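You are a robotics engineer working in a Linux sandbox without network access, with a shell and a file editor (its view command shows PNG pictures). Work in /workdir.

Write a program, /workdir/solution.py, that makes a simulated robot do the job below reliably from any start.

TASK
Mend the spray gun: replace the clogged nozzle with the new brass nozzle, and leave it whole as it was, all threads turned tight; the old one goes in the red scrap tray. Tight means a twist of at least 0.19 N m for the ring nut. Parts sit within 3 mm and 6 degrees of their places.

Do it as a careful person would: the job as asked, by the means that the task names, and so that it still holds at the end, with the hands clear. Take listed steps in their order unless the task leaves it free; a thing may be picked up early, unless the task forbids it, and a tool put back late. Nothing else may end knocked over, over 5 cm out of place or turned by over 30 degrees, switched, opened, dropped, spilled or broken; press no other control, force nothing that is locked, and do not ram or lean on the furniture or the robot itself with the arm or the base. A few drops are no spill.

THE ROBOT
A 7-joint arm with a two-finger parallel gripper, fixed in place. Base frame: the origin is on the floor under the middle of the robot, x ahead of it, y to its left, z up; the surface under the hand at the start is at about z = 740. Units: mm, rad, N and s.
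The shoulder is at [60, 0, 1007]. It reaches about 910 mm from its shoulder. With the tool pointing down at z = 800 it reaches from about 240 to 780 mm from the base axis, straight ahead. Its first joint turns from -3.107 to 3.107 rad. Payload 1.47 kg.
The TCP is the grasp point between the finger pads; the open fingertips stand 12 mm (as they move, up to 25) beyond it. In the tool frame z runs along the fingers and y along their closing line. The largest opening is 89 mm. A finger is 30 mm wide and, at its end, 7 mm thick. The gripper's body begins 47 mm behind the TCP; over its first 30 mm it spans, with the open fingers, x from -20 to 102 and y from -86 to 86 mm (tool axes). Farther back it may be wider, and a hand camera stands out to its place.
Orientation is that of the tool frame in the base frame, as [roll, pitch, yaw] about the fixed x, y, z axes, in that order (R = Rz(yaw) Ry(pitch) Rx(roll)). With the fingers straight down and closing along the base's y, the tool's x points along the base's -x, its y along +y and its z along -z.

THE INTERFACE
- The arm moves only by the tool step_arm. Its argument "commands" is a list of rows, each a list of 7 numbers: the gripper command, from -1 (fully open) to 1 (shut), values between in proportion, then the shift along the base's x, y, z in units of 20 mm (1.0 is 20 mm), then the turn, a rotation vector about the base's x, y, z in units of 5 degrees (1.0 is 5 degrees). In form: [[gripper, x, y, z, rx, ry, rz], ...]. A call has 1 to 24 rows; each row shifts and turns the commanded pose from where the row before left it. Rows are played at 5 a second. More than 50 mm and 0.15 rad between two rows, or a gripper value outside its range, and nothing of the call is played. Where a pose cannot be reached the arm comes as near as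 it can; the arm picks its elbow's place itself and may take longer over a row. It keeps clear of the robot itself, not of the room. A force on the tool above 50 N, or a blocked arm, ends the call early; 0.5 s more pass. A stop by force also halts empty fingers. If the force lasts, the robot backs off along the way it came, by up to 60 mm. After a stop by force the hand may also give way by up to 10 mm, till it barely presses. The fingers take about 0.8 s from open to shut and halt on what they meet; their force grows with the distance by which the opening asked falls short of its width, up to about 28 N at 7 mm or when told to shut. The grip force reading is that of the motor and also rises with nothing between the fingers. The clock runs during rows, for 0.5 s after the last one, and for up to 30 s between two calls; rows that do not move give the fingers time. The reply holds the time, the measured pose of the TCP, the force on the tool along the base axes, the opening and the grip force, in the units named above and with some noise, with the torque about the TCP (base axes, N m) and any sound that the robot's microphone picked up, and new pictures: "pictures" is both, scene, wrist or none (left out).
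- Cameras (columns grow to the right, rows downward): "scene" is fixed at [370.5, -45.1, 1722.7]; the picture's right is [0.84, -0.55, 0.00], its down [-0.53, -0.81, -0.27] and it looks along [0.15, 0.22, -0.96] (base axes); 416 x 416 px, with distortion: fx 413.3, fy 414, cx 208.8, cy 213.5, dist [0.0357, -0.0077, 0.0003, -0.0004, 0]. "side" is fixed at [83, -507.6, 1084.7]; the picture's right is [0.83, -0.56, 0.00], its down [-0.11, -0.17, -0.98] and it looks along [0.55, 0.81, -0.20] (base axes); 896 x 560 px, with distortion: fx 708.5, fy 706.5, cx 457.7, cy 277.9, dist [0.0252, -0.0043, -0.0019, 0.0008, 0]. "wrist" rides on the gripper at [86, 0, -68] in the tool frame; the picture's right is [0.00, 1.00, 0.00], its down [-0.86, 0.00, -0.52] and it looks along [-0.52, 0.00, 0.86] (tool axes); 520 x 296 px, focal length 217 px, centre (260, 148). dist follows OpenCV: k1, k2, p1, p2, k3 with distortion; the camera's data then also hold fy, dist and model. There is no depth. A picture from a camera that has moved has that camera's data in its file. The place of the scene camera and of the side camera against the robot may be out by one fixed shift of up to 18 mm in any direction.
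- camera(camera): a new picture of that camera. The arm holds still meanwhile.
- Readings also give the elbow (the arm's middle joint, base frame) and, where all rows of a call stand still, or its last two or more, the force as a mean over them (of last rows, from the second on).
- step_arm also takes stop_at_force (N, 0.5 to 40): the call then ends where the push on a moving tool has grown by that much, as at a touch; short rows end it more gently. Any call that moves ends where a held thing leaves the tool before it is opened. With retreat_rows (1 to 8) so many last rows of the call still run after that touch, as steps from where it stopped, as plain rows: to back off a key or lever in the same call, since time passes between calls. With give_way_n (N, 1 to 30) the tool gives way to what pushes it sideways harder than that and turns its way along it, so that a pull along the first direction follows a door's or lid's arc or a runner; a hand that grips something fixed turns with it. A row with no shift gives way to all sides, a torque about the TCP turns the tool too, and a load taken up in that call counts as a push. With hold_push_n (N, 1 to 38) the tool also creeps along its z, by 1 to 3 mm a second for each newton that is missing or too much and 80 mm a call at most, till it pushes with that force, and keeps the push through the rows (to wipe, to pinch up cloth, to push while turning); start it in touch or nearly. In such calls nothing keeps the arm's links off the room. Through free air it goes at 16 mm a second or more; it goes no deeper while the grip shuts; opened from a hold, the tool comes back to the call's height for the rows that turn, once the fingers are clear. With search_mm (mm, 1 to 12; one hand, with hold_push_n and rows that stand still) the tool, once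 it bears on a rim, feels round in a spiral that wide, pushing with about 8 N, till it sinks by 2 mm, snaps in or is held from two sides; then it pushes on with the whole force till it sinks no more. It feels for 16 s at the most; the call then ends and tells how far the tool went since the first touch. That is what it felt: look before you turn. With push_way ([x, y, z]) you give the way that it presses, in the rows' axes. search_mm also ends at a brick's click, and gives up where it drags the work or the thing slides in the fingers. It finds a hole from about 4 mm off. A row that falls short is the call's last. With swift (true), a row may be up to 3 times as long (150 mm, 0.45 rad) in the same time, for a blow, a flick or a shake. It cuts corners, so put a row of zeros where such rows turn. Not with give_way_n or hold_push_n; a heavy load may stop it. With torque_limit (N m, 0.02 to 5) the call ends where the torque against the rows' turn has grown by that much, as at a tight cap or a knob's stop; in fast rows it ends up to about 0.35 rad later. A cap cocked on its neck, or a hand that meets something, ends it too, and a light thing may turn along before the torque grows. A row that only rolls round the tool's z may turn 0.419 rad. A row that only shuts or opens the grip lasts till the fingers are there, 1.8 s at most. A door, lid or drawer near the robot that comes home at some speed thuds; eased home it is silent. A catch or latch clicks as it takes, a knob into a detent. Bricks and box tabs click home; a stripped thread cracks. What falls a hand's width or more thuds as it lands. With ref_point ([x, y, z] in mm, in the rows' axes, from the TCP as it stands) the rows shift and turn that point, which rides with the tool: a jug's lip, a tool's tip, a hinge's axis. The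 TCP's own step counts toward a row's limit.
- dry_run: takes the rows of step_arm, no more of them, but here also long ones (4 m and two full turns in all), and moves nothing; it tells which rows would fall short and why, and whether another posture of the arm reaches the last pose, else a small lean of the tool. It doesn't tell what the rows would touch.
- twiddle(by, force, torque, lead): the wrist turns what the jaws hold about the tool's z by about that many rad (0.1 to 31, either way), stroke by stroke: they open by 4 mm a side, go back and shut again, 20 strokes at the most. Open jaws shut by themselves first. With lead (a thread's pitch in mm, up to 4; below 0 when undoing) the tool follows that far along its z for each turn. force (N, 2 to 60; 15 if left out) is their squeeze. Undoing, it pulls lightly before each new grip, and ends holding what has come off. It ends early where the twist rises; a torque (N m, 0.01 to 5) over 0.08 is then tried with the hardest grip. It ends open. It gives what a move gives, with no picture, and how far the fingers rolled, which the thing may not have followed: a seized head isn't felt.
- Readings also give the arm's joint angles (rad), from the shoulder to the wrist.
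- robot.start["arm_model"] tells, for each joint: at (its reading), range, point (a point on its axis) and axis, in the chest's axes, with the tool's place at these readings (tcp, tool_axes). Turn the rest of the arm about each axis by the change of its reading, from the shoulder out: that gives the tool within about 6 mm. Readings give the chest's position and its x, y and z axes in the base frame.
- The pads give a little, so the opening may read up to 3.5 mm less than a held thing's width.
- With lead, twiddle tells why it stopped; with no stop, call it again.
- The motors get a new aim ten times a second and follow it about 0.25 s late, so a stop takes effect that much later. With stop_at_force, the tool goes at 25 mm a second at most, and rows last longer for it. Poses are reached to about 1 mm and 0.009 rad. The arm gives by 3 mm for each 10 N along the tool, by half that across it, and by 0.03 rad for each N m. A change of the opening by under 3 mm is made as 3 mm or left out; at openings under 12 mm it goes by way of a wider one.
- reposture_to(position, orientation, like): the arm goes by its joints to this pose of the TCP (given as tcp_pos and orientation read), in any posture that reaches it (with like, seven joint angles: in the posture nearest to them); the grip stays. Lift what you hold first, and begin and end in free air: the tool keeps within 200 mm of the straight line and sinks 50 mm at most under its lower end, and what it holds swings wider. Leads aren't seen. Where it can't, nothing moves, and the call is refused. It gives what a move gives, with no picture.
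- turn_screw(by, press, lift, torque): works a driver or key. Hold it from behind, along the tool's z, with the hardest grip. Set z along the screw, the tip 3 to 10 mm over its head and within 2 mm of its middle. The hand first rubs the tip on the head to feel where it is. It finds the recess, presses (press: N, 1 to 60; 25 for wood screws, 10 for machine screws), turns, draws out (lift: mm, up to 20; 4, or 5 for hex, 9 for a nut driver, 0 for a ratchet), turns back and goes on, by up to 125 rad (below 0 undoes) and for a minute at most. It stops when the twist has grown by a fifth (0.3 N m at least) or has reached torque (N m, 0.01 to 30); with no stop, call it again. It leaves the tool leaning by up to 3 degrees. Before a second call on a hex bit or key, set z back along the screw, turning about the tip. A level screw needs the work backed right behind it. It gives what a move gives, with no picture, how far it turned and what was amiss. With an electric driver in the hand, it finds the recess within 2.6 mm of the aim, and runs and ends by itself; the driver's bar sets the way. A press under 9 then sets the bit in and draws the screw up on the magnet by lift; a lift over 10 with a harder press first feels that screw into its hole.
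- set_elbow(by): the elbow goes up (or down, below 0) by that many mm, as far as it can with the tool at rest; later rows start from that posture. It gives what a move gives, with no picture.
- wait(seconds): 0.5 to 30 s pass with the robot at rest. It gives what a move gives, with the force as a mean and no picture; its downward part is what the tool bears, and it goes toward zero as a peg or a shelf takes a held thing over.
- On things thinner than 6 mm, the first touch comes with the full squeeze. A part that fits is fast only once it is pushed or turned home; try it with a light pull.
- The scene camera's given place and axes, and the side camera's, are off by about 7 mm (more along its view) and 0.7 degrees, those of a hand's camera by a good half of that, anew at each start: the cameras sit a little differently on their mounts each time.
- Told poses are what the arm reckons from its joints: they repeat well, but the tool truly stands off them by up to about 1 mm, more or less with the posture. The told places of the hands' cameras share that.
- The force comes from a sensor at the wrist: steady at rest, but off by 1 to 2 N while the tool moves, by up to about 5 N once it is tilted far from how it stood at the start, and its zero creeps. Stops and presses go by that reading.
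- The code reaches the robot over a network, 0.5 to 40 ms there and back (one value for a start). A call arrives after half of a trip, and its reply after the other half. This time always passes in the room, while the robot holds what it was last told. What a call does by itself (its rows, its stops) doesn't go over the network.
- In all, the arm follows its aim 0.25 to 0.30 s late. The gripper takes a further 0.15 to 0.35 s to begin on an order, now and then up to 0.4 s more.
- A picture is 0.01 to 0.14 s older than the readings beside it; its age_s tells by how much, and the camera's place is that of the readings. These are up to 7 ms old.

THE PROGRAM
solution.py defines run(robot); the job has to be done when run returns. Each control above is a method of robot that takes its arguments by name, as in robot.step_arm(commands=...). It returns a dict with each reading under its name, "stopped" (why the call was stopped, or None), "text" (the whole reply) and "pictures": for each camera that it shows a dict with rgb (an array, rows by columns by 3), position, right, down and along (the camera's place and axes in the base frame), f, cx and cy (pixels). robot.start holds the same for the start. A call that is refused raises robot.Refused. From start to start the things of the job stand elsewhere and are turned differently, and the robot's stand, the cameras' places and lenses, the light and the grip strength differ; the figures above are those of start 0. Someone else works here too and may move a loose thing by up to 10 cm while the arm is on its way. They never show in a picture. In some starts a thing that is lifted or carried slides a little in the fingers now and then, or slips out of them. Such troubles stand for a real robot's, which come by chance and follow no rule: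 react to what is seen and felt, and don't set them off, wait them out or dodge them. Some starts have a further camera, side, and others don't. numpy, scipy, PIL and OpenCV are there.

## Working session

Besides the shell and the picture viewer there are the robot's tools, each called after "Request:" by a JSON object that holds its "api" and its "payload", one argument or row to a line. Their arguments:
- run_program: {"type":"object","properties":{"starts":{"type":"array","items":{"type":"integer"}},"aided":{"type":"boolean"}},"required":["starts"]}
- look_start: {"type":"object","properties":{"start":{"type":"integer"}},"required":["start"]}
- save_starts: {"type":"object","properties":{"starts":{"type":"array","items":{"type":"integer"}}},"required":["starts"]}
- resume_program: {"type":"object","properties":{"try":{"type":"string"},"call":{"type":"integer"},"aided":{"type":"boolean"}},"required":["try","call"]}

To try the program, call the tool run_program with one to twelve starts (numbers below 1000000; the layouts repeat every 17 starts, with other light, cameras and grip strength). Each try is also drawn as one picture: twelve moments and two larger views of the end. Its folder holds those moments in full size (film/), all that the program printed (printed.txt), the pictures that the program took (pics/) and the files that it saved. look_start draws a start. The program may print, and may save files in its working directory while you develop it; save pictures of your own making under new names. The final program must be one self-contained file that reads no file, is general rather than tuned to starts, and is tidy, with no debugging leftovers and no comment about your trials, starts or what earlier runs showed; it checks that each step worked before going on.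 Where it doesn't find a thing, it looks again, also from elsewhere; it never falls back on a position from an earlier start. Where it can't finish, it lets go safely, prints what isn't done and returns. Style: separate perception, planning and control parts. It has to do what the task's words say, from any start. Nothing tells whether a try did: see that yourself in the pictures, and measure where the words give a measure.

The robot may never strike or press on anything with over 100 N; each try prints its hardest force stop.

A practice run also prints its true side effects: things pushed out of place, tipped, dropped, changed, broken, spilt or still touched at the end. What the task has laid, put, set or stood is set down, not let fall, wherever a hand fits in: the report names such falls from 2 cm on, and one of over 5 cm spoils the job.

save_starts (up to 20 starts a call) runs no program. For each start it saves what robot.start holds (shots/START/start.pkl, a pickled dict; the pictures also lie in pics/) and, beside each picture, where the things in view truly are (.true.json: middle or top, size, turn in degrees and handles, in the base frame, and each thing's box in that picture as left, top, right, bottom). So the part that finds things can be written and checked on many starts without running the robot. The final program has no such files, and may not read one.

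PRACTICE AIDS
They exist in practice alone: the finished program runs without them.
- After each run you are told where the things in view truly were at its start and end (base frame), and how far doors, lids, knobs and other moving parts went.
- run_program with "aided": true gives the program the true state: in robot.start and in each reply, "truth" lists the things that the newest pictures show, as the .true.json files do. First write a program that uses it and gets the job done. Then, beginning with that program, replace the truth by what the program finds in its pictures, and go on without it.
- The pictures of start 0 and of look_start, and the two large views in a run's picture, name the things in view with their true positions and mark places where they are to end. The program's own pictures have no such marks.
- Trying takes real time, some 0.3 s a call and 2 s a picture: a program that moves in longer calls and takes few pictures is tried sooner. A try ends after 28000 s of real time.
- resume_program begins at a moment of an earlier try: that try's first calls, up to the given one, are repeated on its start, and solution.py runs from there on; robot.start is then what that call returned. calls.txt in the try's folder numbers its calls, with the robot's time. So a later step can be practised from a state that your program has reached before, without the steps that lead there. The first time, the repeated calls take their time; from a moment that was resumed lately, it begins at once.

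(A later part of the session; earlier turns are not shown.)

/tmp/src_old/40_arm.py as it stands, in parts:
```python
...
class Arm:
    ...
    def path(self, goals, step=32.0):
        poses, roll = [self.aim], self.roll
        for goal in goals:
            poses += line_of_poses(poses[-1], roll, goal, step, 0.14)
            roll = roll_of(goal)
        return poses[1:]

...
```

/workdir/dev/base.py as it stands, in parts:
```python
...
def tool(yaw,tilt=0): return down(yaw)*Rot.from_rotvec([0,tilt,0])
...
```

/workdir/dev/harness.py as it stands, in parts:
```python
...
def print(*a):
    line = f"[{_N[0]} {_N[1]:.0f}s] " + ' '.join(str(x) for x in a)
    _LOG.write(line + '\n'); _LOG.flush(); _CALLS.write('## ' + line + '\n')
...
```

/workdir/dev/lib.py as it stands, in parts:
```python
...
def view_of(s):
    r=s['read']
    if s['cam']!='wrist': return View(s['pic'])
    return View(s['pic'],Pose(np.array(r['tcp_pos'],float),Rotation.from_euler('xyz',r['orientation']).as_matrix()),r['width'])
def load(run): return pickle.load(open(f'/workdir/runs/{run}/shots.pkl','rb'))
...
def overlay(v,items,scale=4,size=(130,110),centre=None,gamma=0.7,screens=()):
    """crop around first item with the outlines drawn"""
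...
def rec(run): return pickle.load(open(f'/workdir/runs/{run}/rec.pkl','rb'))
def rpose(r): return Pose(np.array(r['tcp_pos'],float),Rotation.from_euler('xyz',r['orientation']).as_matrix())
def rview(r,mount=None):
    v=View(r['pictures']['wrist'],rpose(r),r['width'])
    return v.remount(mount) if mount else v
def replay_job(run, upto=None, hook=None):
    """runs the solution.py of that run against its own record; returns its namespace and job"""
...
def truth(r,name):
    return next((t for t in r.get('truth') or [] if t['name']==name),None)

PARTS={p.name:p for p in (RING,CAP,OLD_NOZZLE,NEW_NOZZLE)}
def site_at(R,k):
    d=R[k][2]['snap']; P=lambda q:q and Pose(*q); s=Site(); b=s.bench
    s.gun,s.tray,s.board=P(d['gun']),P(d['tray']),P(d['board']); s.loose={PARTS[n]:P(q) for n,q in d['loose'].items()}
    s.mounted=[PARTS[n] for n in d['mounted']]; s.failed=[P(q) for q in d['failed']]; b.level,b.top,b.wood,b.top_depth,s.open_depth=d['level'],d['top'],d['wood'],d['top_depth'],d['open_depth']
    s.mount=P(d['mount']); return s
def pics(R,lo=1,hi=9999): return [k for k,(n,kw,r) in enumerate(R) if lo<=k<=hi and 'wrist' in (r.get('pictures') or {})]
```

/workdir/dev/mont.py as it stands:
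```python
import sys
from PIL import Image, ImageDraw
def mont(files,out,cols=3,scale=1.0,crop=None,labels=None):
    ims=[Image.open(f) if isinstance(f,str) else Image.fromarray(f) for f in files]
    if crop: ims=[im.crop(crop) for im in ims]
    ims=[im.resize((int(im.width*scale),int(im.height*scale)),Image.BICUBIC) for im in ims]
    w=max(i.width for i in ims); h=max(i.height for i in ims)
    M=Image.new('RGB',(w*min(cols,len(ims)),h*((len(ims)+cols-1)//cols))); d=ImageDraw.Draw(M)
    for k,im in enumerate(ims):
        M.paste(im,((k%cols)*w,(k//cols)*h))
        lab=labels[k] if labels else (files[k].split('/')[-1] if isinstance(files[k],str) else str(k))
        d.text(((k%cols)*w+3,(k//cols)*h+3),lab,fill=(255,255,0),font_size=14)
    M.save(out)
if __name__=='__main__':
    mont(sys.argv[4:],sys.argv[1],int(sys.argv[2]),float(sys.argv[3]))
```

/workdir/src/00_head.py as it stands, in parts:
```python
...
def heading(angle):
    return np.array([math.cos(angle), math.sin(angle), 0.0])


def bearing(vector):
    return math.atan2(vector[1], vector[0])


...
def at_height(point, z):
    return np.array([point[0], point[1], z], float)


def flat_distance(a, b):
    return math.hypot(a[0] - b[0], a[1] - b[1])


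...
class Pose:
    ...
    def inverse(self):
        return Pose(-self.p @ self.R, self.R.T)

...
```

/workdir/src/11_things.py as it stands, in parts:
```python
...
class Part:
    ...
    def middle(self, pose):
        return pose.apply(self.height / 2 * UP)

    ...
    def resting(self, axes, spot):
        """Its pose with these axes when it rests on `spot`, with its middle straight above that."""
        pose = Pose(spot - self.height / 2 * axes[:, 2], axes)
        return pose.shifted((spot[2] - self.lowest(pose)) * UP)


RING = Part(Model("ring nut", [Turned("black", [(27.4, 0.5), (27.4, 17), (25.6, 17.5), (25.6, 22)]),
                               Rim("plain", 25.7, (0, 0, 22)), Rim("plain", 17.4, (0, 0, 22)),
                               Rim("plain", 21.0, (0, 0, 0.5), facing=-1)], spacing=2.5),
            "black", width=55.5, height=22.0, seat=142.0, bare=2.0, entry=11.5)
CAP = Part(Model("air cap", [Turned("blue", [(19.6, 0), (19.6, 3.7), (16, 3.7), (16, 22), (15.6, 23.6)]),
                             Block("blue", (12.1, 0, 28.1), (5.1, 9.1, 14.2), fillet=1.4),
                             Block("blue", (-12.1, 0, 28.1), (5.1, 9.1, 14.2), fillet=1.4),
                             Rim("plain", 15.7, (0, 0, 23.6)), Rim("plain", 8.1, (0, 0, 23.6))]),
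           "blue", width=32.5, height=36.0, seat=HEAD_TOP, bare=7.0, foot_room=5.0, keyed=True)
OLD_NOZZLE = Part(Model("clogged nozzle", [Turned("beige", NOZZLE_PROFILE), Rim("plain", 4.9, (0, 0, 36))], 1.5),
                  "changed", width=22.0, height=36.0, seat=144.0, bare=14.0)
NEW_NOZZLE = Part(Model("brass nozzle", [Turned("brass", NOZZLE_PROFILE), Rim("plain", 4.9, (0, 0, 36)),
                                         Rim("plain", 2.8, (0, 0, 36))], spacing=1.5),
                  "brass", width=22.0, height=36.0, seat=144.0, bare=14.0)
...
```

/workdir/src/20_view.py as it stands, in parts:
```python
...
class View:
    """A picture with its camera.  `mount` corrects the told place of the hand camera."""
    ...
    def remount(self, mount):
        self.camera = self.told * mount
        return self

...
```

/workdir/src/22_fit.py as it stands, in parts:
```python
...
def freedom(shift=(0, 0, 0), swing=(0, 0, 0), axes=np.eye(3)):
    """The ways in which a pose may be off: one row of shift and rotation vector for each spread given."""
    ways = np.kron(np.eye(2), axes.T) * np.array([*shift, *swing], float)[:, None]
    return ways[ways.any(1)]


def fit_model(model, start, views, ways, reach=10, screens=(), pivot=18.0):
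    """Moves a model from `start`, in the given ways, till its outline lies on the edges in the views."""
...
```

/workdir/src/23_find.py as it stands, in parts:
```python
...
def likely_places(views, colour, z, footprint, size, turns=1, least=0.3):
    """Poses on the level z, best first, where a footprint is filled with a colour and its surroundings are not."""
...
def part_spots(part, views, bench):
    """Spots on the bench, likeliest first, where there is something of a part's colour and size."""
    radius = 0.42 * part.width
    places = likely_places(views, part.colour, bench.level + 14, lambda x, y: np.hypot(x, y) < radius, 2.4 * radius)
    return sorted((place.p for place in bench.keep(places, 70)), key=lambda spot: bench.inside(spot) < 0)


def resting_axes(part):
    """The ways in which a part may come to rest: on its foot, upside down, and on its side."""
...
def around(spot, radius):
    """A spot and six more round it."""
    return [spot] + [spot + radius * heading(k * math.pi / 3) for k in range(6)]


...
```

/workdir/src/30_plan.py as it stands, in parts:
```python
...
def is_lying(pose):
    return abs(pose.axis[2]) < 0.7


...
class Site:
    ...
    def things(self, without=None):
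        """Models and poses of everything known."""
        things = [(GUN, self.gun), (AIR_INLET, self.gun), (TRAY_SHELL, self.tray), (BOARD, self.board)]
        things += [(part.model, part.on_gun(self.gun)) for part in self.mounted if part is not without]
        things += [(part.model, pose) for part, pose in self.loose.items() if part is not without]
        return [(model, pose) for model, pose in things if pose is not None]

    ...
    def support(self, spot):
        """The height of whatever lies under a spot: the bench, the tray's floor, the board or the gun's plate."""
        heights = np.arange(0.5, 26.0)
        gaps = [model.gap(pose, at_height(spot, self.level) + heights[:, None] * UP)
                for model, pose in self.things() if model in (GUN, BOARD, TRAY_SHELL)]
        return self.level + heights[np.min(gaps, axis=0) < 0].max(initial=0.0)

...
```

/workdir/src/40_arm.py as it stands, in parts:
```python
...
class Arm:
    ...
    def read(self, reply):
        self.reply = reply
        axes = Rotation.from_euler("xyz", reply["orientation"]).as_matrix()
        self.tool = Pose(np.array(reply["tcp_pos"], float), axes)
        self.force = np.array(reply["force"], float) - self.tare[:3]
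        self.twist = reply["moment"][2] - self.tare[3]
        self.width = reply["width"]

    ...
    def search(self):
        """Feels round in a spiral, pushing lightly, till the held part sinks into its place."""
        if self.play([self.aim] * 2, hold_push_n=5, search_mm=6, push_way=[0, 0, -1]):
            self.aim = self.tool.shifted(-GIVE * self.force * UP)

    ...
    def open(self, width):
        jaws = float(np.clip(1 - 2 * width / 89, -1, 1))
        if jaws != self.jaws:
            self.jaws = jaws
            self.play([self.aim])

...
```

```bash
cd /workdir/dev && cat > t_exam.py <<'E'
from lib import *
import re
from multiprocessing import Pool
def tru_near(R,k,name):
    return next((truth(R[j][2],name) for j in list(range(k,min(k+8,len(R))))+list(range(k,0,-1)) if truth(R[j][2],name)),None)
def one(run):
    R=rec(run); out=[]
    for line in open(f'/workdir/runs/{run}/log.txt'):
        m=re.match(r'\[(\d+) \d+s\] examine clogged nozzle \[([^\]]*)\]',line)
        if not m: continue
        k=int(m[1]); spot=np.array(m[2].split(),float); s=site_at(R,k); ks=pics(R,1,k)[-2:]
        V=[rview(R[j][2],s.mount) for j in ks]; t=tru_near(R,k,'clogged nozzle')
        spots=around(spot,12)+[spot+24*heading(a) for a in np.arange(12)*math.pi/6]
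        spots=[at_height(n,z) for n in spots for z in {s.level,s.support(n)}]
        t0=time.time()
        starts=[OLD_NOZZLE.resting(a,q) for q in spots for a in resting_axes(OLD_NOZZLE)]
        fits=[fit_model(OLD_NOZZLE.model,st,V,freedom((6,6,4),(0.04,0.04,0.3)),screens=s.things(OLD_NOZZLE),pivot=18) for st in starts]
        c=np.array(t['centre'])
        good=[f.support for f in fits if np.linalg.norm(OLD_NOZZLE.middle(f.pose)-c)<4]; bad=[(f.support,f.seen,OLD_NOZZLE.middle(f.pose)[2]-s.level) for f in fits if np.linalg.norm(OLD_NOZZLE.middle(f.pose)-c)>20]
        out.append(f"{run} {k} d{flat_distance(spot,c):.0f} good {len(good)} {max(good,default=0):.2f} bad {np.array(max(bad,default=0))} {time.time()-t0:.1f}s")
    return out
if __name__=='__main__':
    runs=[os.path.basename(d) for a in sys.argv[1:] for d in sorted(glob.glob(f'/workdir/runs/{a}*'))]
    for o in Pool(8).map(one,runs): 
        for l in o: print(l)
E
nproc; OMP_NUM_THREADS=1 python t_exam.py 018
```

```text
2
018_start21 122 d135 good 0 0.00 bad [ 0.16  0.92 21.27] 19.5s
018_start21 126 d81 good 0 0.00 bad [0.28 0.3  9.42] 17.7s
018_start21 130 d84 good 0 0.00 bad [0.24 0.96 7.04] 16.1s
018_start21 134 d138 good 0 0.00 bad [ 0.19  0.2  16.41] 15.4s
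018_start21 153 d21 good 4 0.49 bad [ 0.22  1.   -0.98] 15.2s
018_start21 157 d116 good 0 0.00 bad [ 0.25  1.   -1.55] 10.8s
018_start21 161 d330 good 0 0.00 bad [ 0.21  0.09 10.87] 9.9s
018_start21 165 d274 good 0 0.00 bad [0.58 0.16 9.78] 12.0s
018_start22 128 d21 good 7 0.47 bad [ 0.24  1.   12.49] 20.0s
018_start22 132 d274 good 0 0.00 bad [ 0.22  0.9  14.17] 14.8s
018_start22 136 d380 good 0 0.00 bad [0.2  0.67 4.24] 15.4s
018_start22 140 d316 good 0 0.00 bad [0.24 0.05 9.18] 14.7s
018_start22 157 d21 good 7 0.48 bad [ 0.24  1.   13.46] 15.5s
018_start22 161 d267 good 0 0.00 bad [0.23 0.81 2.35] 11.3s
018_start22 165 d380 good 0 0.00 bad [0.2  0.4  9.86] 10.5s
018_start22 169 d285 good 0 0.00 bad [0.31 0.55 6.91] 12.9s
018_start25 136 d149 good 0 0.00 bad [ 0.18  0.53 15.51] 19.6s
018_start25 140 d101 good 0 0.00 bad [ 0.26  0.98 18.57] 16.0s
018_start25 144 d9 good 15 0.53 bad [0.21 0.9  7.79] 15.2s
018_start25 158 d2 good 40 0.78 bad [ 0.23  0.82 48.58] 31.8s
018_start26 113 d226 good 0 0.00 bad [0.18 0.26 7.8 ] 19.7s
018_start26 117 d87 good 0 0.00 bad [0.19 0.8  1.73] 15.2s
018_start26 121 d60 good 0 0.00 bad [0.23 0.96 1.26] 15.0s
018_start26 125 d173 good 0 0.00 bad [ 0.22  0.27 10.8 ] 15.3s
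018_start26 142 d228 good 0 0.00 bad [ 0.18  0.94 24.28] 15.9s
018_start26 146 d87 good 0 0.00 bad [0.18 0.79 0.94] 11.2s
018_start26 150 d63 good 0 0.00 bad [0.25 0.95 2.1 ] 11.0s
018_start26 154 d173 good 0 0.00 bad [0.22 0.26 9.35] 10.3s
018_start28 114 d3 good 12 0.53 bad [ 0.21  1.   -0.26] 19.6s
```

```bash
cd /workdir/runs && python - <<'E'
import re,glob,collections
D=collections.defaultdict(list)
for f in sorted(glob.glob('01[5-8]_*/log.txt')+glob.glob('020_*/log.txt')):
    L=open(f).read().split('\n')
    for l in L:
        m=re.match(r'\[\d+ \d+s\] examine (\w+ \w+) .* ([\d.]+)$',l)
        if m: D['ex '+m[1]].append(float(m[2]))
        m=re.match(r'\[\d+ \d+s\] head (\w+ \w+) .* ([\d.]+)\)$',l)
        if m: D['head '+m[1]].append(float(m[2]))
        m=re.match(r'\[\d+ \d+s\] pick \w+ (\w+ \w+) \[.*?\] ([\d.]+) ',l)
        if m: D['pick '+m[1]].append(float(m[2]))
        m=re.match(r'\[\d+ \d+s\] (gun) .* ([\d.]+)$',l)
        if m: D['gun'].append(float(m[2]))
        m=re.match(r'\[\d+ \d+s\] (scrap) ([\d.]+)$',l)
        if m: D['scrap'].append(float(m[2]))
for k,v in sorted(D.items()): v.sort(); print(k,len(v),v[:16],'med',v[len(v)//2])
print(sorted(set(D['scrap'])))
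E
```

```text
ex air cap 43 [0.32, 0.48, 0.51, 0.52, 0.53, 0.53, 0.53, 0.54, 0.54, 0.54, 0.54, 0.54, 0.54, 0.55, 0.55, 0.55] med 0.58
ex brass nozzle 84 [0.49, 0.53, 0.53, 0.54, 0.55, 0.55, 0.56, 0.56, 0.57, 0.58, 0.58, 0.59, 0.59, 0.59, 0.59, 0.59] med 0.64
ex clogged nozzle 12 [0.21, 0.21, 0.23, 0.26, 0.28, 0.28, 0.3, 0.32, 0.4, 0.53, 0.53, 0.78] med 0.3
ex ring nut 47 [0.3, 0.32, 0.37, 0.38, 0.42, 0.48, 0.49, 0.49, 0.5, 0.5, 0.5, 0.51, 0.51, 0.52, 0.52, 0.52] med 0.56
gun 334 [0.26, 0.26, 0.26, 0.26, 0.26, 0.27, 0.27, 0.28, 0.28, 0.28, 0.37, 0.37, 0.39, 0.39, 0.4, 0.4] med 0.52
head air cap 69 [0.44, 0.47, 0.48, 0.49, 0.49, 0.49, 0.49, 0.49, 0.49, 0.49, 0.49, 0.5, 0.5, 0.5, 0.5, 0.5] med 0.52
head brass nozzle 29 [0.58, 0.6, 0.6, 0.6, 0.61, 0.61, 0.61, 0.62, 0.62, 0.62, 0.62, 0.62, 0.62, 0.63, 0.63, 0.63] med 0.63
head clogged nozzle 10 [0.31, 0.33, 0.35, 0.36, 0.37, 0.37, 0.38, 0.41, 0.41, 0.42] med 0.37
head ring nut 28 [0.48, 0.49, 0.49, 0.5, 0.5, 0.52, 0.52, 0.52, 0.53, 0.53, 0.53, 0.53, 0.54, 0.54, 0.54, 0.54] med 0.54
pick air cap 69 [0.02, 0.13, 0.27, 0.35, 0.4, 0.4, 0.43, 0.46, 0.47, 0.47, 0.47, 0.47, 0.48, 0.49, 0.5, 0.5] med 0.57
pick brass nozzle 63 [0.01, 0.08, 0.1, 0.44, 0.5, 0.51, 0.53, 0.54, 0.55, 0.55, 0.55, 0.55, 0.56, 0.56, 0.56, 0.56] med 0.63
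pick clogged nozzle 15 [0.17, 0.19, 0.2, 0.22, 0.22, 0.26, 0.28, 0.34, 0.35, 0.36, 0.37, 0.38, 0.39, 0.41, 0.51] med 0.34
pick ring nut 40 [0.3, 0.35, 0.4, 0.41, 0.41, 0.42, 0.42, 0.44, 0.45, 0.45, 0.46, 0.46, 0.47, 0.47, 0.48, 0.49] med 0.51
scrap 31 [0.0, 0.0, 0.0, 0.0, 0.0, 0.0, 0.0, 0.0, 0.99, 0.99, 0.99, 0.99, 1.0, 1.0, 1.0, 1.0] med 1.0
[0.0, 0.99, 1.0]
```

```bash
cd /workdir/dev && cat t_slips.py; cat > t_slips2.py <<'E'
from lib import *
for d in [d for a in sys.argv[1:] for d in sorted(glob.glob(f'/workdir/runs/{a}_*'))]:
    run=os.path.basename(d)
    if not os.path.exists(d+'/rec.pkl'): continue
    R=rec(run); grip=None; n=0; out=[]
    for k,(nm,kw,r) in enumerate(R):
        if 'commands' not in kw: continue
        c=kw['commands']
        if c[-1][0]==1 and R[k-1][1].get('commands',[[0]])[-1][0]!=1 and r['width']>10: grip=k
        if 'left the tool' in (r['stopped'] or '') and grip and c[0][0]==c[-1][0]:
            g=R[grip][2]; nm={56:'ring nut',55:'ring nut',54:'ring nut'}.get(round(g['width']))
            T=[t for t in g['truth'] if t['name'] in PARTS and np.linalg.norm(np.array(t['centre'])-g['tcp_pos'])<35]
            T=min(T,key=lambda t:abs(PARTS[t['name']].width-g['width'])) if T else None
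            e=T and next((truth(R[j][2],T['name']) for j in range(k+2,min(k+30,len(R))) if truth(R[j][2],T['name']) and 'wrist' in (R[j][2].get('pictures') or {})),None)
            print(run,k,T and T['name'][:5],'dt %.1f'%(r['t']-g['t']),'from z',g['tcp_pos'][2],'moved',np.array(r['tcp_pos'])-g['tcp_pos'],'tilt',T and T['tilt'],'->',e and (np.array(e['centre'])-[*r['tcp_pos'][:2],740],e['tilt']))
E
python t_slips2.py 011 012 013 014 015 016 017 018 020 2>&1 | cut -c1-170
```

```text
exec(open('/workdir/dev/lib.py').read())
for run in sorted(os.path.basename(p) for a in sys.argv[1:] for p in glob.glob(f'/workdir/runs/{a}_*')):
    R=rec(run); out=[]; cur=None
    for k,(nm,kw,r) in enumerate(R):
        if 'width' not in r: continue
        P=rpose(r); held=r['finger_force']>8 and r['width']>10
        if cur is None and held:
            ts=[t for t in r.get('truth') or [] if t['name'][:4] in('ring','air ','bras','clog')]
            ts=[t for t in ts if abs(r['width']-{'ring':55,'air ':32.5}.get(t['name'][:4],22))<4 or r['width']>34 and r['width']<38]
            if ts:
                t=min(ts,key=lambda t:np.linalg.norm(P.p-t['centre'])); cur=[t['name'],P.undo(t['centre']),P.p.copy(),t['tilt'],0,r['t'],0]
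        elif cur:
            t=truth(r,cur[0]); moved=np.linalg.norm(P.p-cur[2])
            if held and t: cur[4]=max(cur[4],np.linalg.norm(P.undo(t['centre'])-cur[1])); cur[6]=max(cur[6],moved)
            if not held:
                own=kw['commands'][-1][0]<1 or any(c[0]<1 for c in kw['commands'])
                if moved>12 or cur[6]>12 or not own: out.append(cur[0][0]+('L' if 45<cur[3]<135 else '')+(f'~{cur[4]:.0f}' if cur[4]>3.5 else '')+('' if own else f'!({moved:.0f}mm)'))
                cur=None
    print(run,*out)
011_start0 117 brass dt 1.4 from z 778.4 moved [-0.1  0.  50.9] tilt 1 -> (array([21. ,  3.7, 11. ]), 90)
015_start0 153 ring  dt 2.2 from z 763.2 moved [-0.4  0.2 57.4] tilt 0 -> (array([16.8, -0.3, 11. ]), 0)
015_start5 124 brass dt 1.3 from z 771.4 moved [  8.1 -25.1  41.9] tilt 90 -> (array([-5.9, 18.6, 11. ]), 90)
016_start2 154 ring  dt 3.9 from z 764.3 moved [ 23.2  36.  233.5] tilt 0 -> (array([-20.7, -32.8,  11. ]), 0)
016_start7 96 clogg dt 2.1 from z 922.7 moved [-0.1  0.4 21.4] tilt 0 -> (array([  0.1,   0.9, 162. ]), 0)
017_start13 110 brass dt 3.5 from z 766.2 moved [-74.2  71.4  50.4] tilt 90 -> (array([-76. , -25.8,  11. ]), 90)
017_start13 126 brass dt 3.8 from z 767.1 moved [52.  25.  29.5] tilt 90 -> (array([14.2, 31.8, 11. ]), 90)
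017_start15 142 brass dt 1.2 from z 770.8 moved [ 4.7 26.6 42.7] tilt 90 -> (array([ -3.3, -21. ,  11. ]), 90)
017_start18 119 brass dt 3.4 from z 766.1 moved [-133.6  126.4   50.1] tilt 90 -> (array([74.5, 15.7, 11. ]), 90)
017_start19 206 None dt 1.4 from z 774.2 moved [-0.2  0.4 49.4] tilt None -> None
017_start20 91 clogg dt 2.2 from z 923.8 moved [ 0.2  0.3 24.3] tilt 0 -> (array([  0.8,   0.5, 162. ]), 0)
018_start25 80 air c dt 3.6 from z 928.2 moved [-0.4 -0.3 44.9] tilt 0 -> (array([ -0.7,   1. , 174. ]), 0)
018_start25 105 clogg dt 2.7 from z 924.0 moved [-0.2 -0.7 33.3] tilt 0 -> (array([  1.1,   1.6, 162. ]), 0)
018_start25 151 clogg dt 3.5 from z 767.2 moved [ -37.7 -128.6   92.2] tilt 90 -> (array([26.4, -6.3, 15. ]), 90)
020_start34 124 air c dt 3.7 from z 771.8 moved [ 99.6 -69.1 200.1] tilt 0 -> (array([ -37. , -194.3,   17. ]), 100)
020_start34 175 air c dt 1.3 from z 769.6 moved [ 2.6 31.  39.8] tilt 100 -> (array([ 11.7, -21.6,  17. ]), 100)
020_start36 91 clogg dt 3.0 from z 922.6 moved [ 0.4  0.  37.3] tilt 0 -> (array([-81.1, 152.9,  11. ]), 90)
020_start36 107 None dt 5.7 from z 906.8 moved [-19.8 -25.1  53.8] tilt None -> None
020_start39 103 brass dt 3.4 from z 766.4 moved [-171.1  129.1   50.3] tilt 90 -> (array([34.5, -6.9, 11. ]), 90)
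```

```bash
cd /workdir/runs/019_start103/pics && ls *_wrist.png | tr '\n' ' ' | sed 's/_wrist.png//g'; python - <<'E'
import sys,glob; sys.path.insert(0,'/workdir/dev')
from mont import mont
F=[f for f in sorted(glob.glob('*_wrist.png')) if 175<int(f[:3])<480]
print(len(F))
mont(F[:42],'/workdir/pics/a.png',6,0.85,crop=(110,60,410,296))
mont(F[42:],'/workdir/pics/b.png',6,0.85,crop=(110,60,410,296))
E
```

```text
000 002 007 009 012 015 017 020 022 025 028 030 036 089 092 096 109 116 123 126 134 136 139 145 149 152 155 158 165 168 172 174 178 186 189 192 194 196 199 201 203 205 208 210 212 214 220 222 226 228 230 232 234 237 239 241 243 245 248 256 258 260 263 265 276 278 280 291 293 295 307 309 311 322 324 326 328 331 333 343 345 349 351 353 355 357 359 361 364 372 374 376 378 380 389 391 393 401 404 406 408 410 416 419 473 475 478 75
```

View /workdir/pics/a.png

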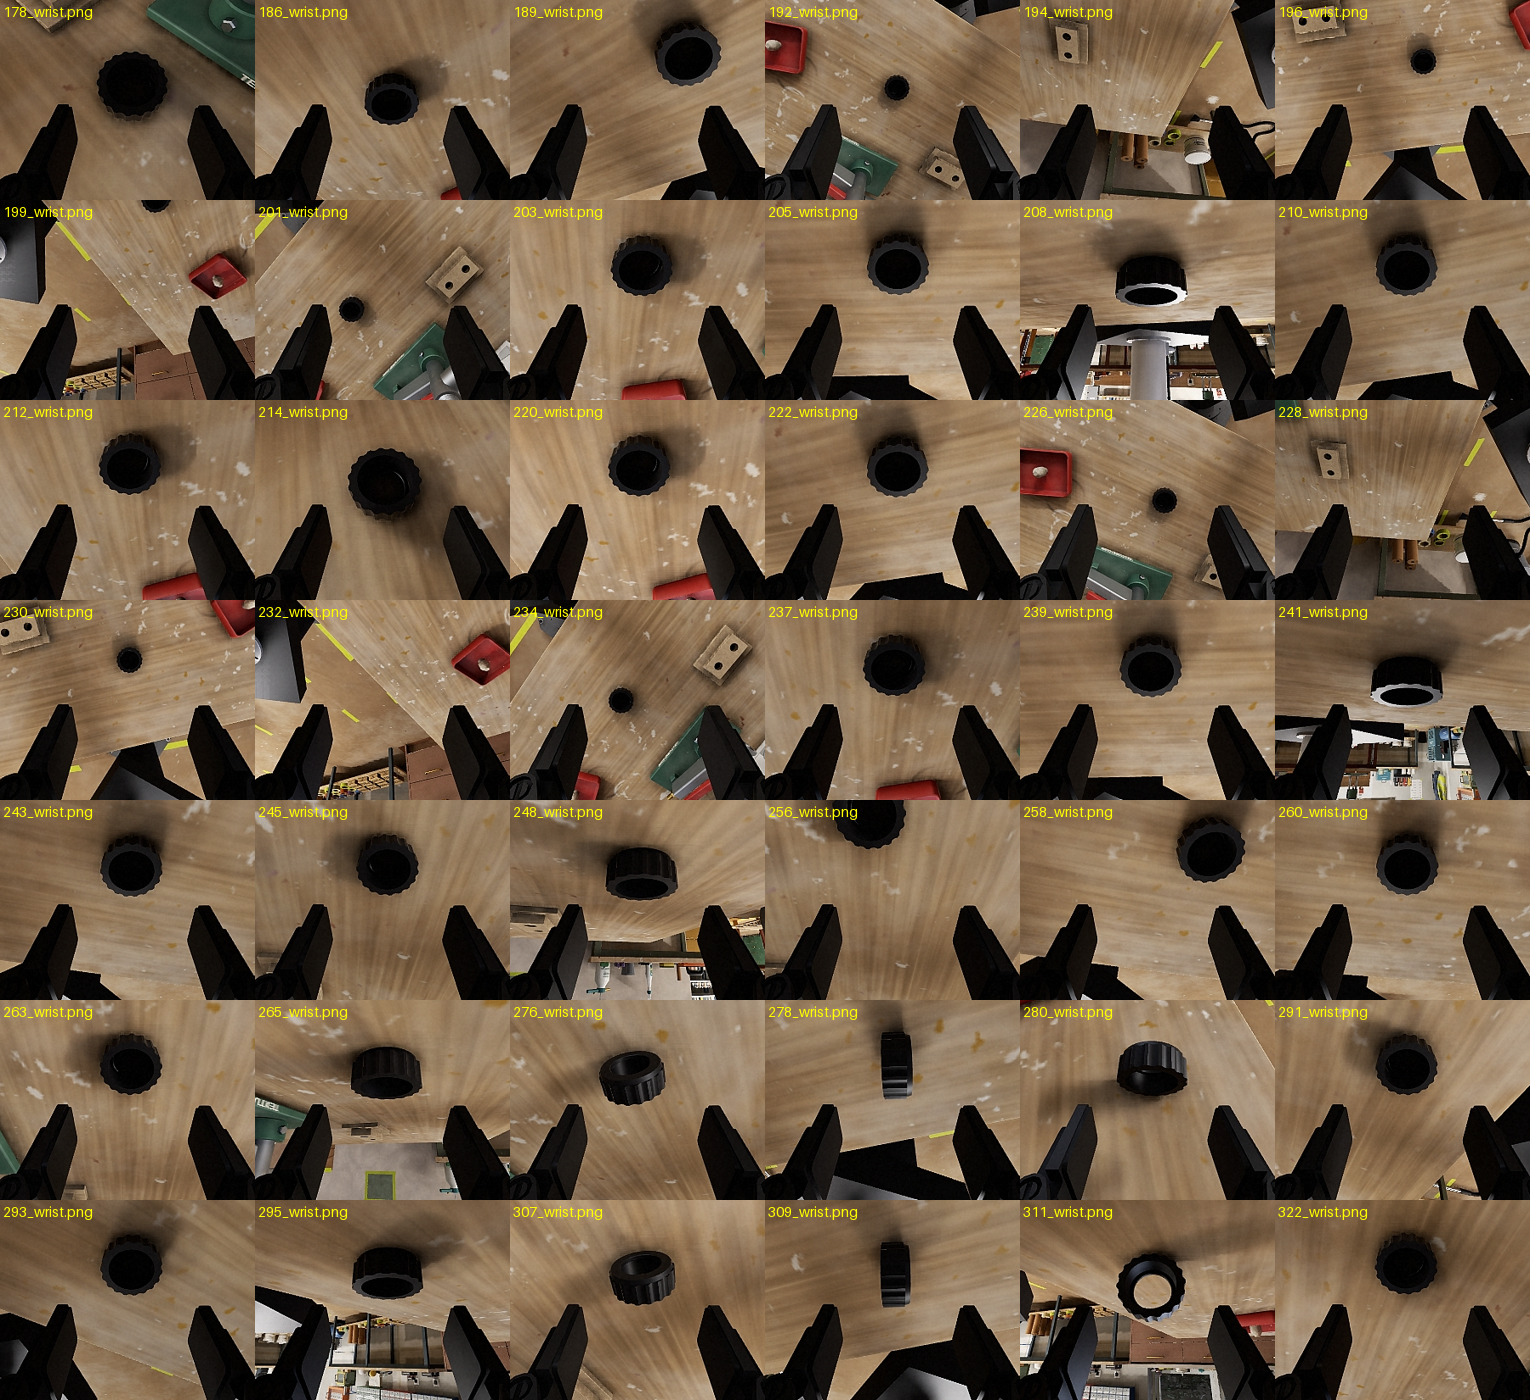

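View /workdir/pics/b.png

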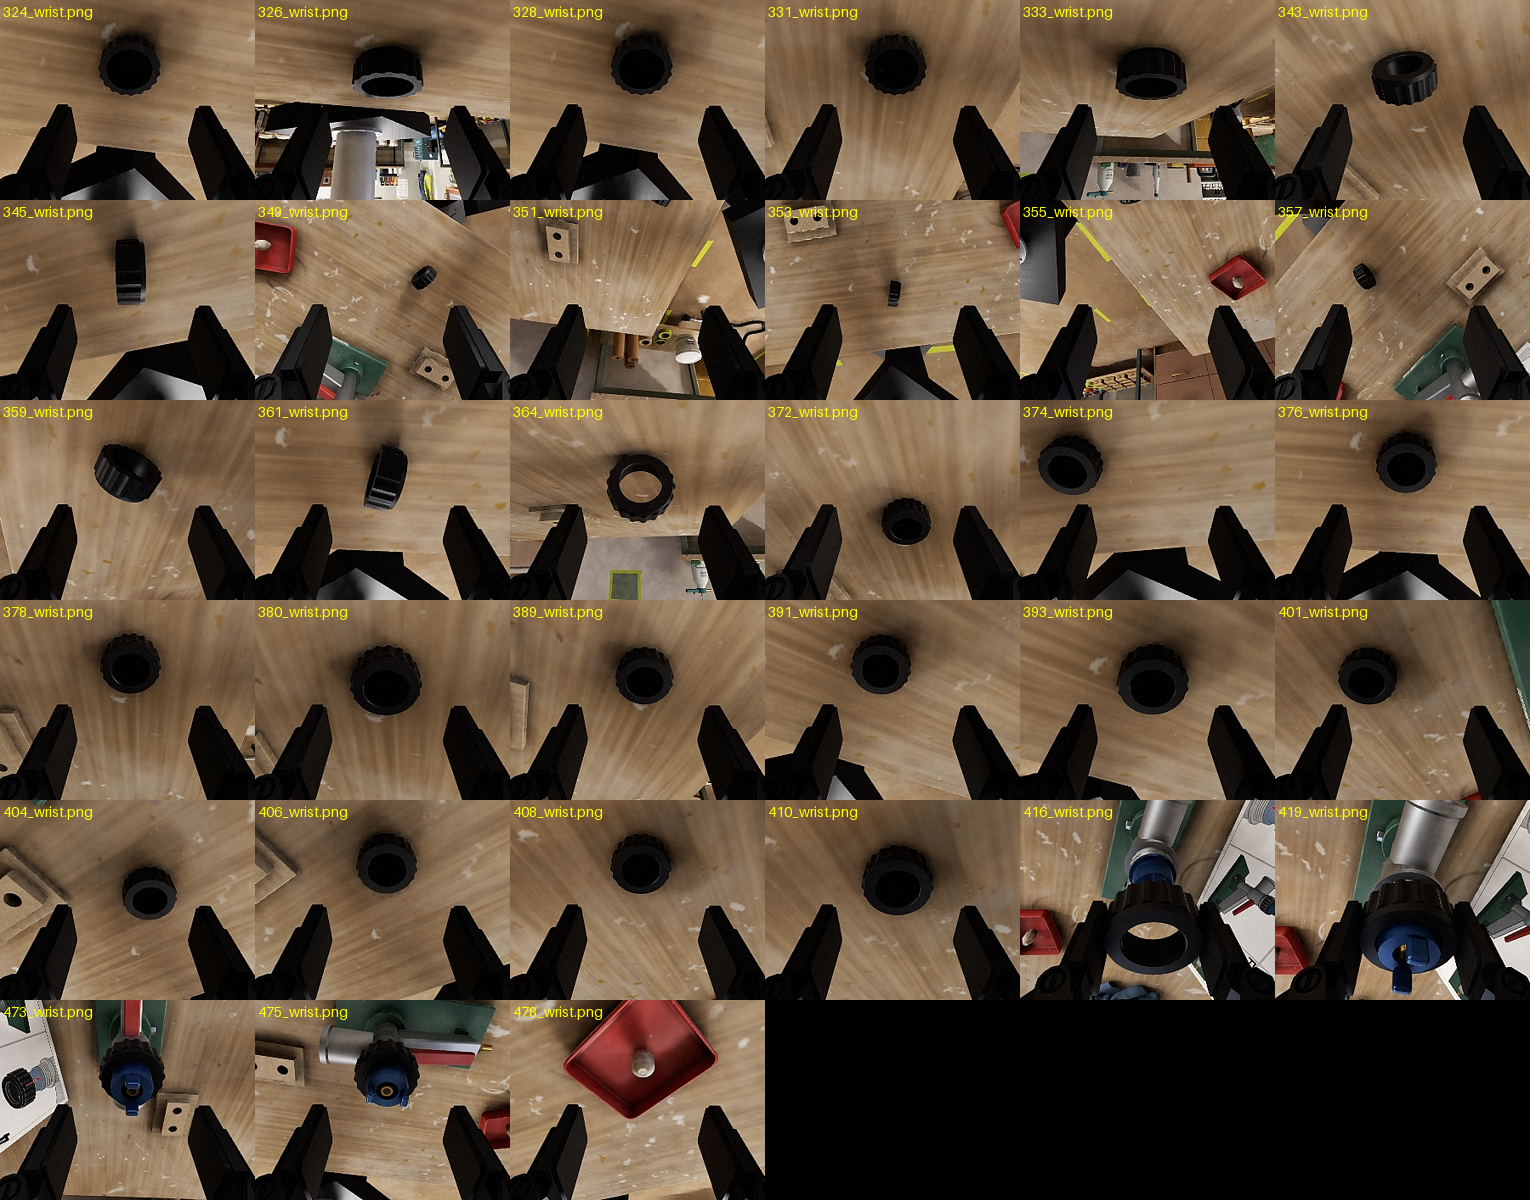

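```bash
cd /workdir/runs/019_start103/pics && cat 208_wrist.json; echo; cat 209_wrist.json 2>/dev/null | head -3; ls ../ ; python - <<'E'
import sys,glob; sys.path.insert(0,'/workdir/dev')
from mont import mont
F=[f'{k:03d}_wrist.png' for k in (178,205,208,214,241,278,280,291,295,309,311,322)]
mont(F,'/workdir/pics/a.png',4,3,crop=(200,85,320,195))
E
```

```text
{"position": [346.3, -484.2, 812.0], "right": [-0.8627, -0.5057, 0.0044], "down": [-0.2188, 0.3811, 0.8982], "along": [-0.4558, 0.774, -0.4394], "f": 217.1, "cx": 260.0, "cy": 148.0, "age_s": 0.048}
calls.txt
film
film.png
pics
printed.txt
solution.py
```

```bash
cd /workdir/dev && cat > v4.py <<'E'
from lib import *
import PIL.Image as I
R=rec('020_start103'); s=site_at(R,150); s.loose={}; s.mounted=[NEW_NOZZLE,CAP]
cam_in_tool=rpose(R[6][2]).inverse()*rview(R[6][2]).told
def V(k,w=69.5):
    d=f'/workdir/runs/019_start103/pics/{k:03d}_wrist'; p=json.load(open(d+'.json')); p['rgb']=np.array(I.open(d+'.png'))
    v=View(p); v.tool=v.told*cam_in_tool.inverse(); v.width=w; return v.remount(s.mount)
if __name__=='__main__':
  ims=[]
  for a,b,c in ((186,189,0),(203,205,208),(210,212,214),(220,222,0),(237,239,241),(243,245,248),(276,278,280),(307,309,311),(322,324,326),(343,345,0),(359,361,364)):
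    views=[V(a),V(b)]
    spots=part_spots(RING,views,s.bench); spot=at_height(views[1].tool.p,s.level)
    pl=likely_places(views,'black',s.level+14,lambda x,y:np.hypot(x,y)<23,56,least=0.1)
    starts=[RING.resting(ax,q) for q in (spots[:1] or [spot]) for ax in resting_axes(RING)]
    fits=sorted((fit_model(RING.model,st,views,freedom((6,6,4),(0.04,0.04,0.3)),screens=s.things(RING),pivot=11) for st in starts),key=lambda f:-f.support)
    print(a,b,'spots',[q[:2]-spot[:2] for q in spots],[q.p[:2]-spot[:2] for q in pl][:2],[(round(f.support,2),round(math.degrees(f.pose.lean)),round(math.degrees(bearing(f.pose.axis))),round(RING.middle(f.pose)[2]-s.level)) for f in fits[:3]])
    ims+= [overlay(v,[(RING.model,fits[0].pose)],scale=2.5,size=(96,96)) for v in views]
    if c:
        v=V(c); f=fit_model(RING.model,fits[0].pose,[v],freedom((4,4,0),(0,0,0.15*is_lying(fits[0].pose))),reach=8,screens=s.things(RING),pivot=11); print('   pick',round(f.support,2),RING.middle(f.pose)-RING.middle(fits[0].pose))
        ims.append(overlay(v,[(RING.model,f.pose)],scale=2.5,size=(96,96)))
    else: ims.append(ims[0]*0)
  mont(ims,'/workdir/pics/a.png',6)
E
python v4.py
```

```text
186 189 spots [array([-37.4 , -20.22]), array([-109.4 ,  195.78])] [array([-37.4 , -20.22]), array([-109.4 ,  195.78])] [(np.float64(0.31), 169, -48, 9), (np.float64(0.27), 4, 146, 7), (np.float64(0.24), 93, 171, 12)]
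203 205 spots [array([-0.75, -1.58]), array([ -84.75, -211.58]), array([ 107.25, -232.58]), array([ 110.25, -232.58]), array([ 110.25, -229.58]), array([ 113.25, -229.58]), array([-165.75,  157.42]), array([-87.75, 199.42])] [array([-0.75, -1.58]), array([-165.75,  157.42])] [(np.float64(0.34), 169, -53, 9), (np.float64(0.24), 4, 118, 9), (np.float64(0.24), 85, 134, 13)]
   pick 0.2 [ 2.81 -3.11  0.  ]
210 212 spots [array([0.93, 1.24]), array([-83.07, 208.24]), array([-185.07,  160.24])] [array([0.93, 1.24]), array([-83.07, 208.24])] [(np.float64(0.3), 169, -40, 9), (np.float64(0.26), 88, 137, 13), (np.float64(0.24), 5, 105, 9)]
   pick 0.35 [0.42 1.79 0.  ]
220 222 spots [array([ 1.01, -2.01]), array([-82.99, 207.99]), array([-178.99,  159.99])] [array([ 1.01, -2.01]), array([-82.99, 207.99])] [(np.float64(0.26), 4, 118, 9), (np.float64(0.25), 176, -175, 7), (np.float64(0.23), 94, -178, 14)]
237 239 spots [array([-1.07,  1.29]), array([ 109.93, -229.71]), array([-88.07, 202.29]), array([-160.07,  160.29])] [array([-1.07,  1.29]), array([-88.07, 202.29])] [(np.float64(0.34), 170, -58, 9), (np.float64(0.25), 6, 69, 9), (np.float64(0.24), 102, -171, 14)]
   pick 0.2 [ 3.22 -0.57  0.  ]
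243 245 spots [array([-0.9 , -1.36]), array([-117.9 ,  178.64]), array([-165.9 ,  166.64])] [array([-0.9 , -1.36]), array([-117.9 ,  178.64])] [(np.float64(0.5), 178, -70, 12), (np.float64(0.26), 95, 122, 13), (np.float64(0.24), 5, 161, 9)]
   pick 0.44 [0.14 0.23 0.  ]
276 278 spots [array([ 9.61, -6.61]), array([-29.39, 164.39]), array([-113.39,   77.39])] [array([ 9.61, -6.61]), array([-182.39,  158.39])] [(np.float64(0.32), 95, 33, 27), (np.float64(0.29), 84, -145, 24), (np.float64(0.28), 92, 20, 28)]
   pick 0.38 [-1.51  0.1   0.  ]
307 309 spots [array([5.8 , 2.45]), array([-114.2 ,   95.45]), array([ 17.8 , 218.45])] [array([5.8 , 2.45]), array([-114.2 ,   95.45])] [(np.float64(0.33), 93, 23, 29), (np.float64(0.33), 88, -148, 24), (np.float64(0.25), 93, 40, 29)]
   pick 0.3 [1.28 0.92 0.  ]
322 324 spots [array([-0.12, -0.44]), array([-345.12, -147.44]), array([-90.12, 110.56])] [array([-0.12, -0.44]), array([-393.12,  -42.44])] [(np.float64(0.57), 179, 20, 12), (np.float64(0.35), 4, -34, 15), (np.float64(0.27), 102, 176, 12)]
   pick 0.28 [ 5.61 -4.1   0.  ]
343 345 spots [array([ 8.74, -0.56]), array([-114.26,   95.44]), array([ 17.74, 218.44])] [array([ 8.74, -0.56]), array([-114.26,   95.44])] [(np.float64(0.25), 94, 40, 29), (np.float64(0.24), 91, 16, 26), (np.float64(0.23), 174, -157, 15)]
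359 361 spots [array([-6.78, -1.  ]), array([-69.78, 134.  ])] [array([-6.78, -1.  ]), array([-408.78,    2.  ])] [(np.float64(0.52), 90, -150, 29), (np.float64(0.27), 94, 35, 25), (np.float64(0.22), 94, -165, 17)]
   pick 0.51 [-1.24  0.11  0.  ]
```

View /workdir/pics/a.png

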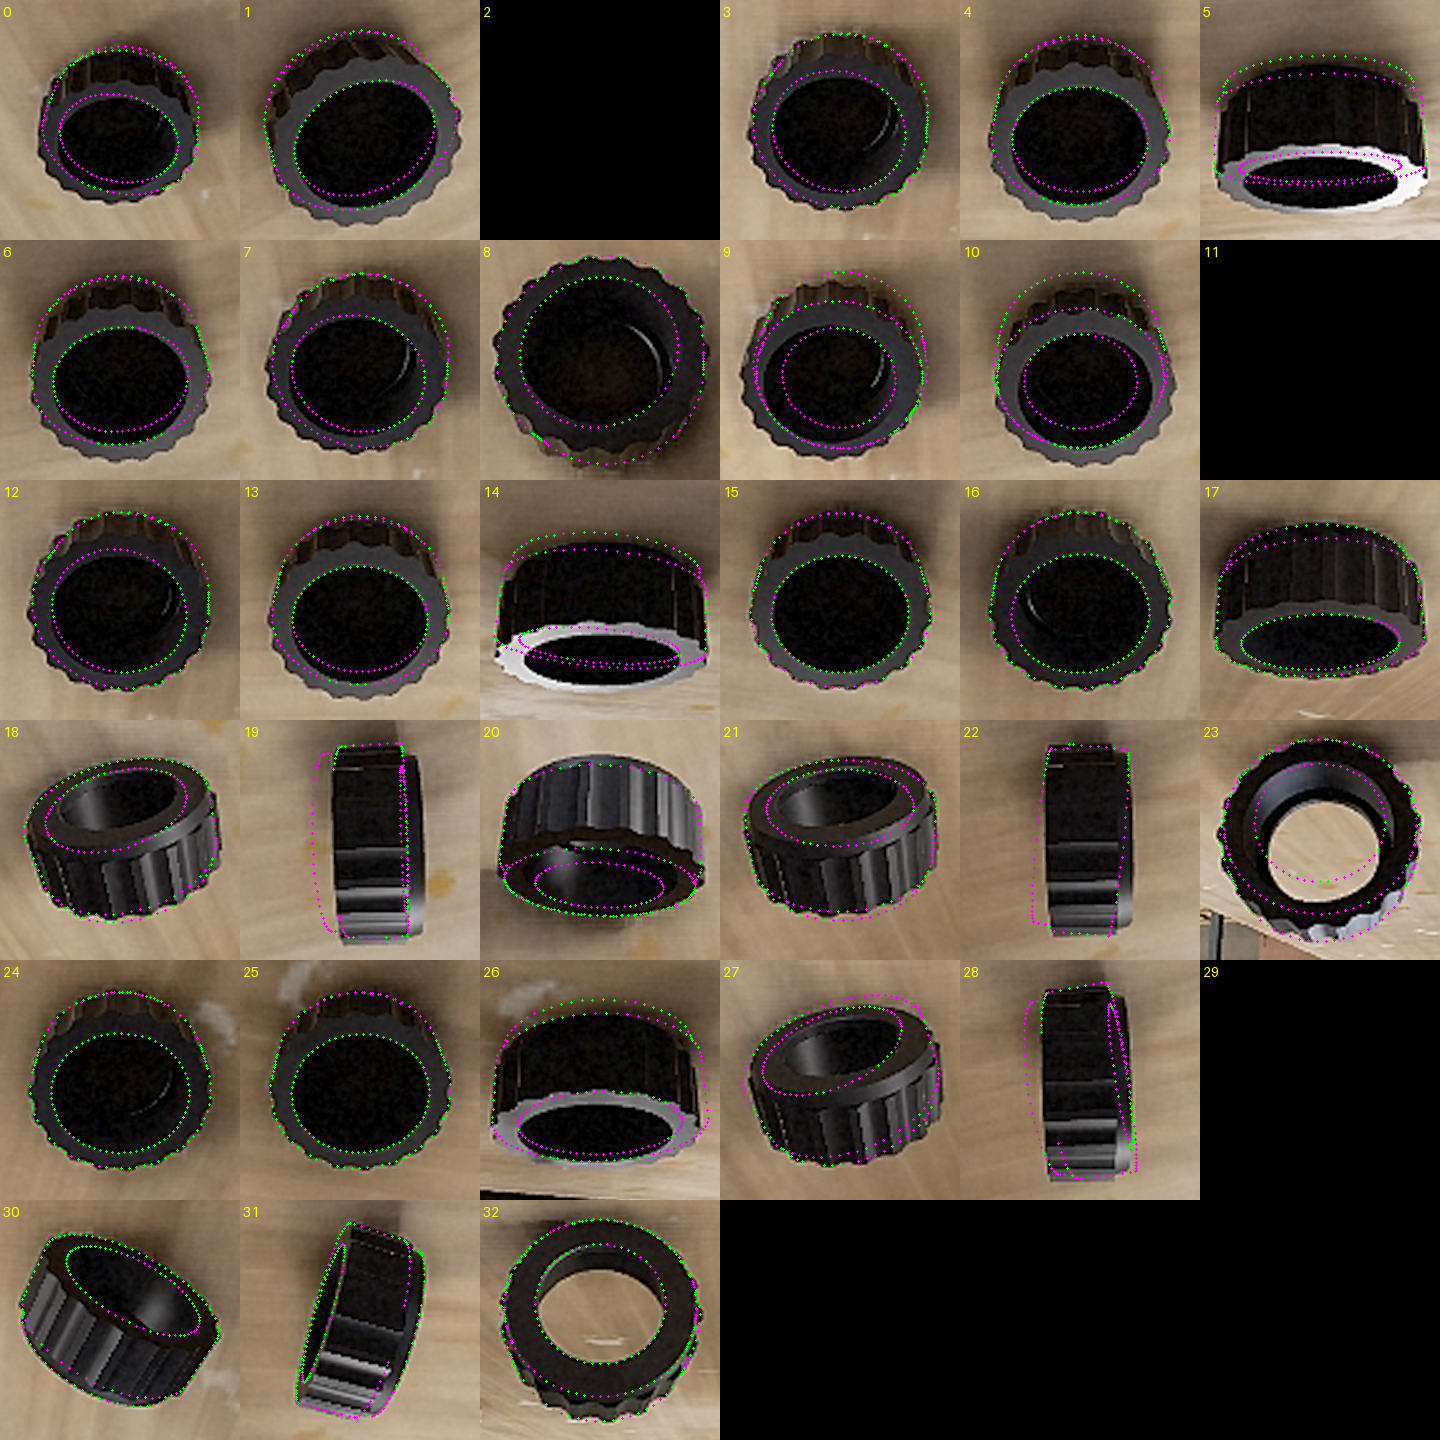

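```bash
cd /workdir/dev && cat > mk_cases.py <<'E'
# collects the close looks of recorded runs, with the truth
from lib import *
import re, PIL.Image as I
def tru_near(R,k,name):
    return next((truth(R[j][2],name) for j in list(range(k,0,-1))[:3]+list(range(k,min(k+8,len(R))))+list(range(k,0,-1)) if truth(R[j][2],name)),None)
def slim(r): return dict(pictures={'wrist':{**r['pictures']['wrist'],'rgb':np.asarray(r['pictures']['wrist']['rgb'],np.uint8)}},tcp_pos=r['tcp_pos'],orientation=r['orientation'],width=r['width'])
f='/workdir/dev/cases.pkl'; C=pickle.load(open(f,'rb')) if os.path.exists(f) else {}
for d in [d for a in sys.argv[1:] for d in sorted(glob.glob(f'/workdir/runs/{a}_*'))]:
    run=os.path.basename(d); R=rec(run)
    if 'snap' not in R[1][2]:
        ns,job=replay_job(run,26); s=job.site; P=lambda q:q and (q.p,q.R)
        base=dict(gun=P(s.gun),tray=P(s.tray),board=P(s.board),loose={},mounted=[],failed=[],level=s.level,mount=P(job.arm.mount),top=s.bench.top,wood=s.bench.wood,top_depth=s.bench.top_depth,open_depth=s.open_depth,load=None)
    L=open(d+'/log.txt').read().split('\n')
    for i,line in enumerate(L):
        m=re.match(r'\[(\d+) \d+s\] (examine|head|pick \w+) (\w+ \w+) ',line)
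        if not m: continue
        k=int(m[1]); kind=m[2].split()[0]; ks=pics(R,1,k)[-(1 if kind=='pick' else 2):]
        spot=np.array(re.search(r'\[([^\]]*)\]',line[m.end():])[1].split(),float)
        snap=R[k][2].get('snap') or base
        C[run,k,kind,m[3]]=dict(snap=snap,real='snap' in R[k][2],shots=[slim(R[j][2]) for j in ks],spot=spot,truth=tru_near(R,k,m[3]),all={n:tru_near(R,k,n) for n in PARTS},line=line)
pickle.dump(C,open(f,'wb')); print(len(C))
E
cat >> lib.py <<'E'
def case(c):
    s=site_at([(0,0,c)],0); return s,[rview(r,s.mount) for r in c['shots']]
def cases(kind,name=None):
    return {k:c for k,c in pickle.load(open('/workdir/dev/cases.pkl','rb')).items() if k[2]==kind and name in (None,k[3])}
E
python mk_cases.py 015 016 017 018 020; ls -la cases.pkl; cat > v5.py <<'E'
from lib import *
import collections
for kind in ('examine','head','pick'):
    n=collections.Counter()
    for k,c in cases(kind).items():
        t=c['truth']; n[k[3][:5],round(t['tilt']/45)*45, 'hi' if t['centre'][2]>800 else 'far' if kind=='examine' and flat_distance(t['centre'],c['spot'])>70 else '']+=1
    print(kind,sorted(n.items()))
E
python v5.py
```

```text
607
-rw-r--r-- 1 agent agent 517313016 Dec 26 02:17 cases.pkl
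examine [(('air c', 0, ''), 19), (('air c', 0, 'far'), 2), (('air c', 90, ''), 19), (('air c', 90, 'far'), 4), (('air c', 135, ''), 1), (('air c', 135, 'far'), 1), (('brass', 0, ''), 49), (('brass', 0, 'hi'), 15), (('brass', 90, ''), 31), (('brass', 90, 'far'), 4), (('clogg', 0, ''), 4), (('clogg', 0, 'far'), 4), (('clogg', 0, 'hi'), 4), (('clogg', 90, ''), 16), (('clogg', 90, 'far'), 32), (('ring ', 0, ''), 27), (('ring ', 0, 'far'), 8), (('ring ', 0, 'hi'), 16), (('ring ', 45, 'hi'), 10), (('ring ', 90, ''), 3), (('ring ', 180, ''), 7), (('ring ', 180, 'far'), 2)]
head [(('air c', 0, ''), 1), (('air c', 0, 'hi'), 69), (('air c', 90, ''), 2), (('air c', 135, ''), 1), (('brass', 0, 'hi'), 30), (('brass', 90, ''), 1), (('clogg', 0, 'hi'), 5), (('clogg', 90, ''), 5), (('ring ', 0, 'hi'), 28)]
pick [(('air c', 0, ''), 37), (('air c', 0, 'hi'), 13), (('air c', 90, ''), 18), (('air c', 135, ''), 1), (('brass', 0, ''), 37), (('brass', 0, 'hi'), 1), (('brass', 90, ''), 25), (('clogg', 0, 'hi'), 5), (('clogg', 90, ''), 10), (('ring ', 0, ''), 34), (('ring ', 90, ''), 3), (('ring ', 180, ''), 3)]
```

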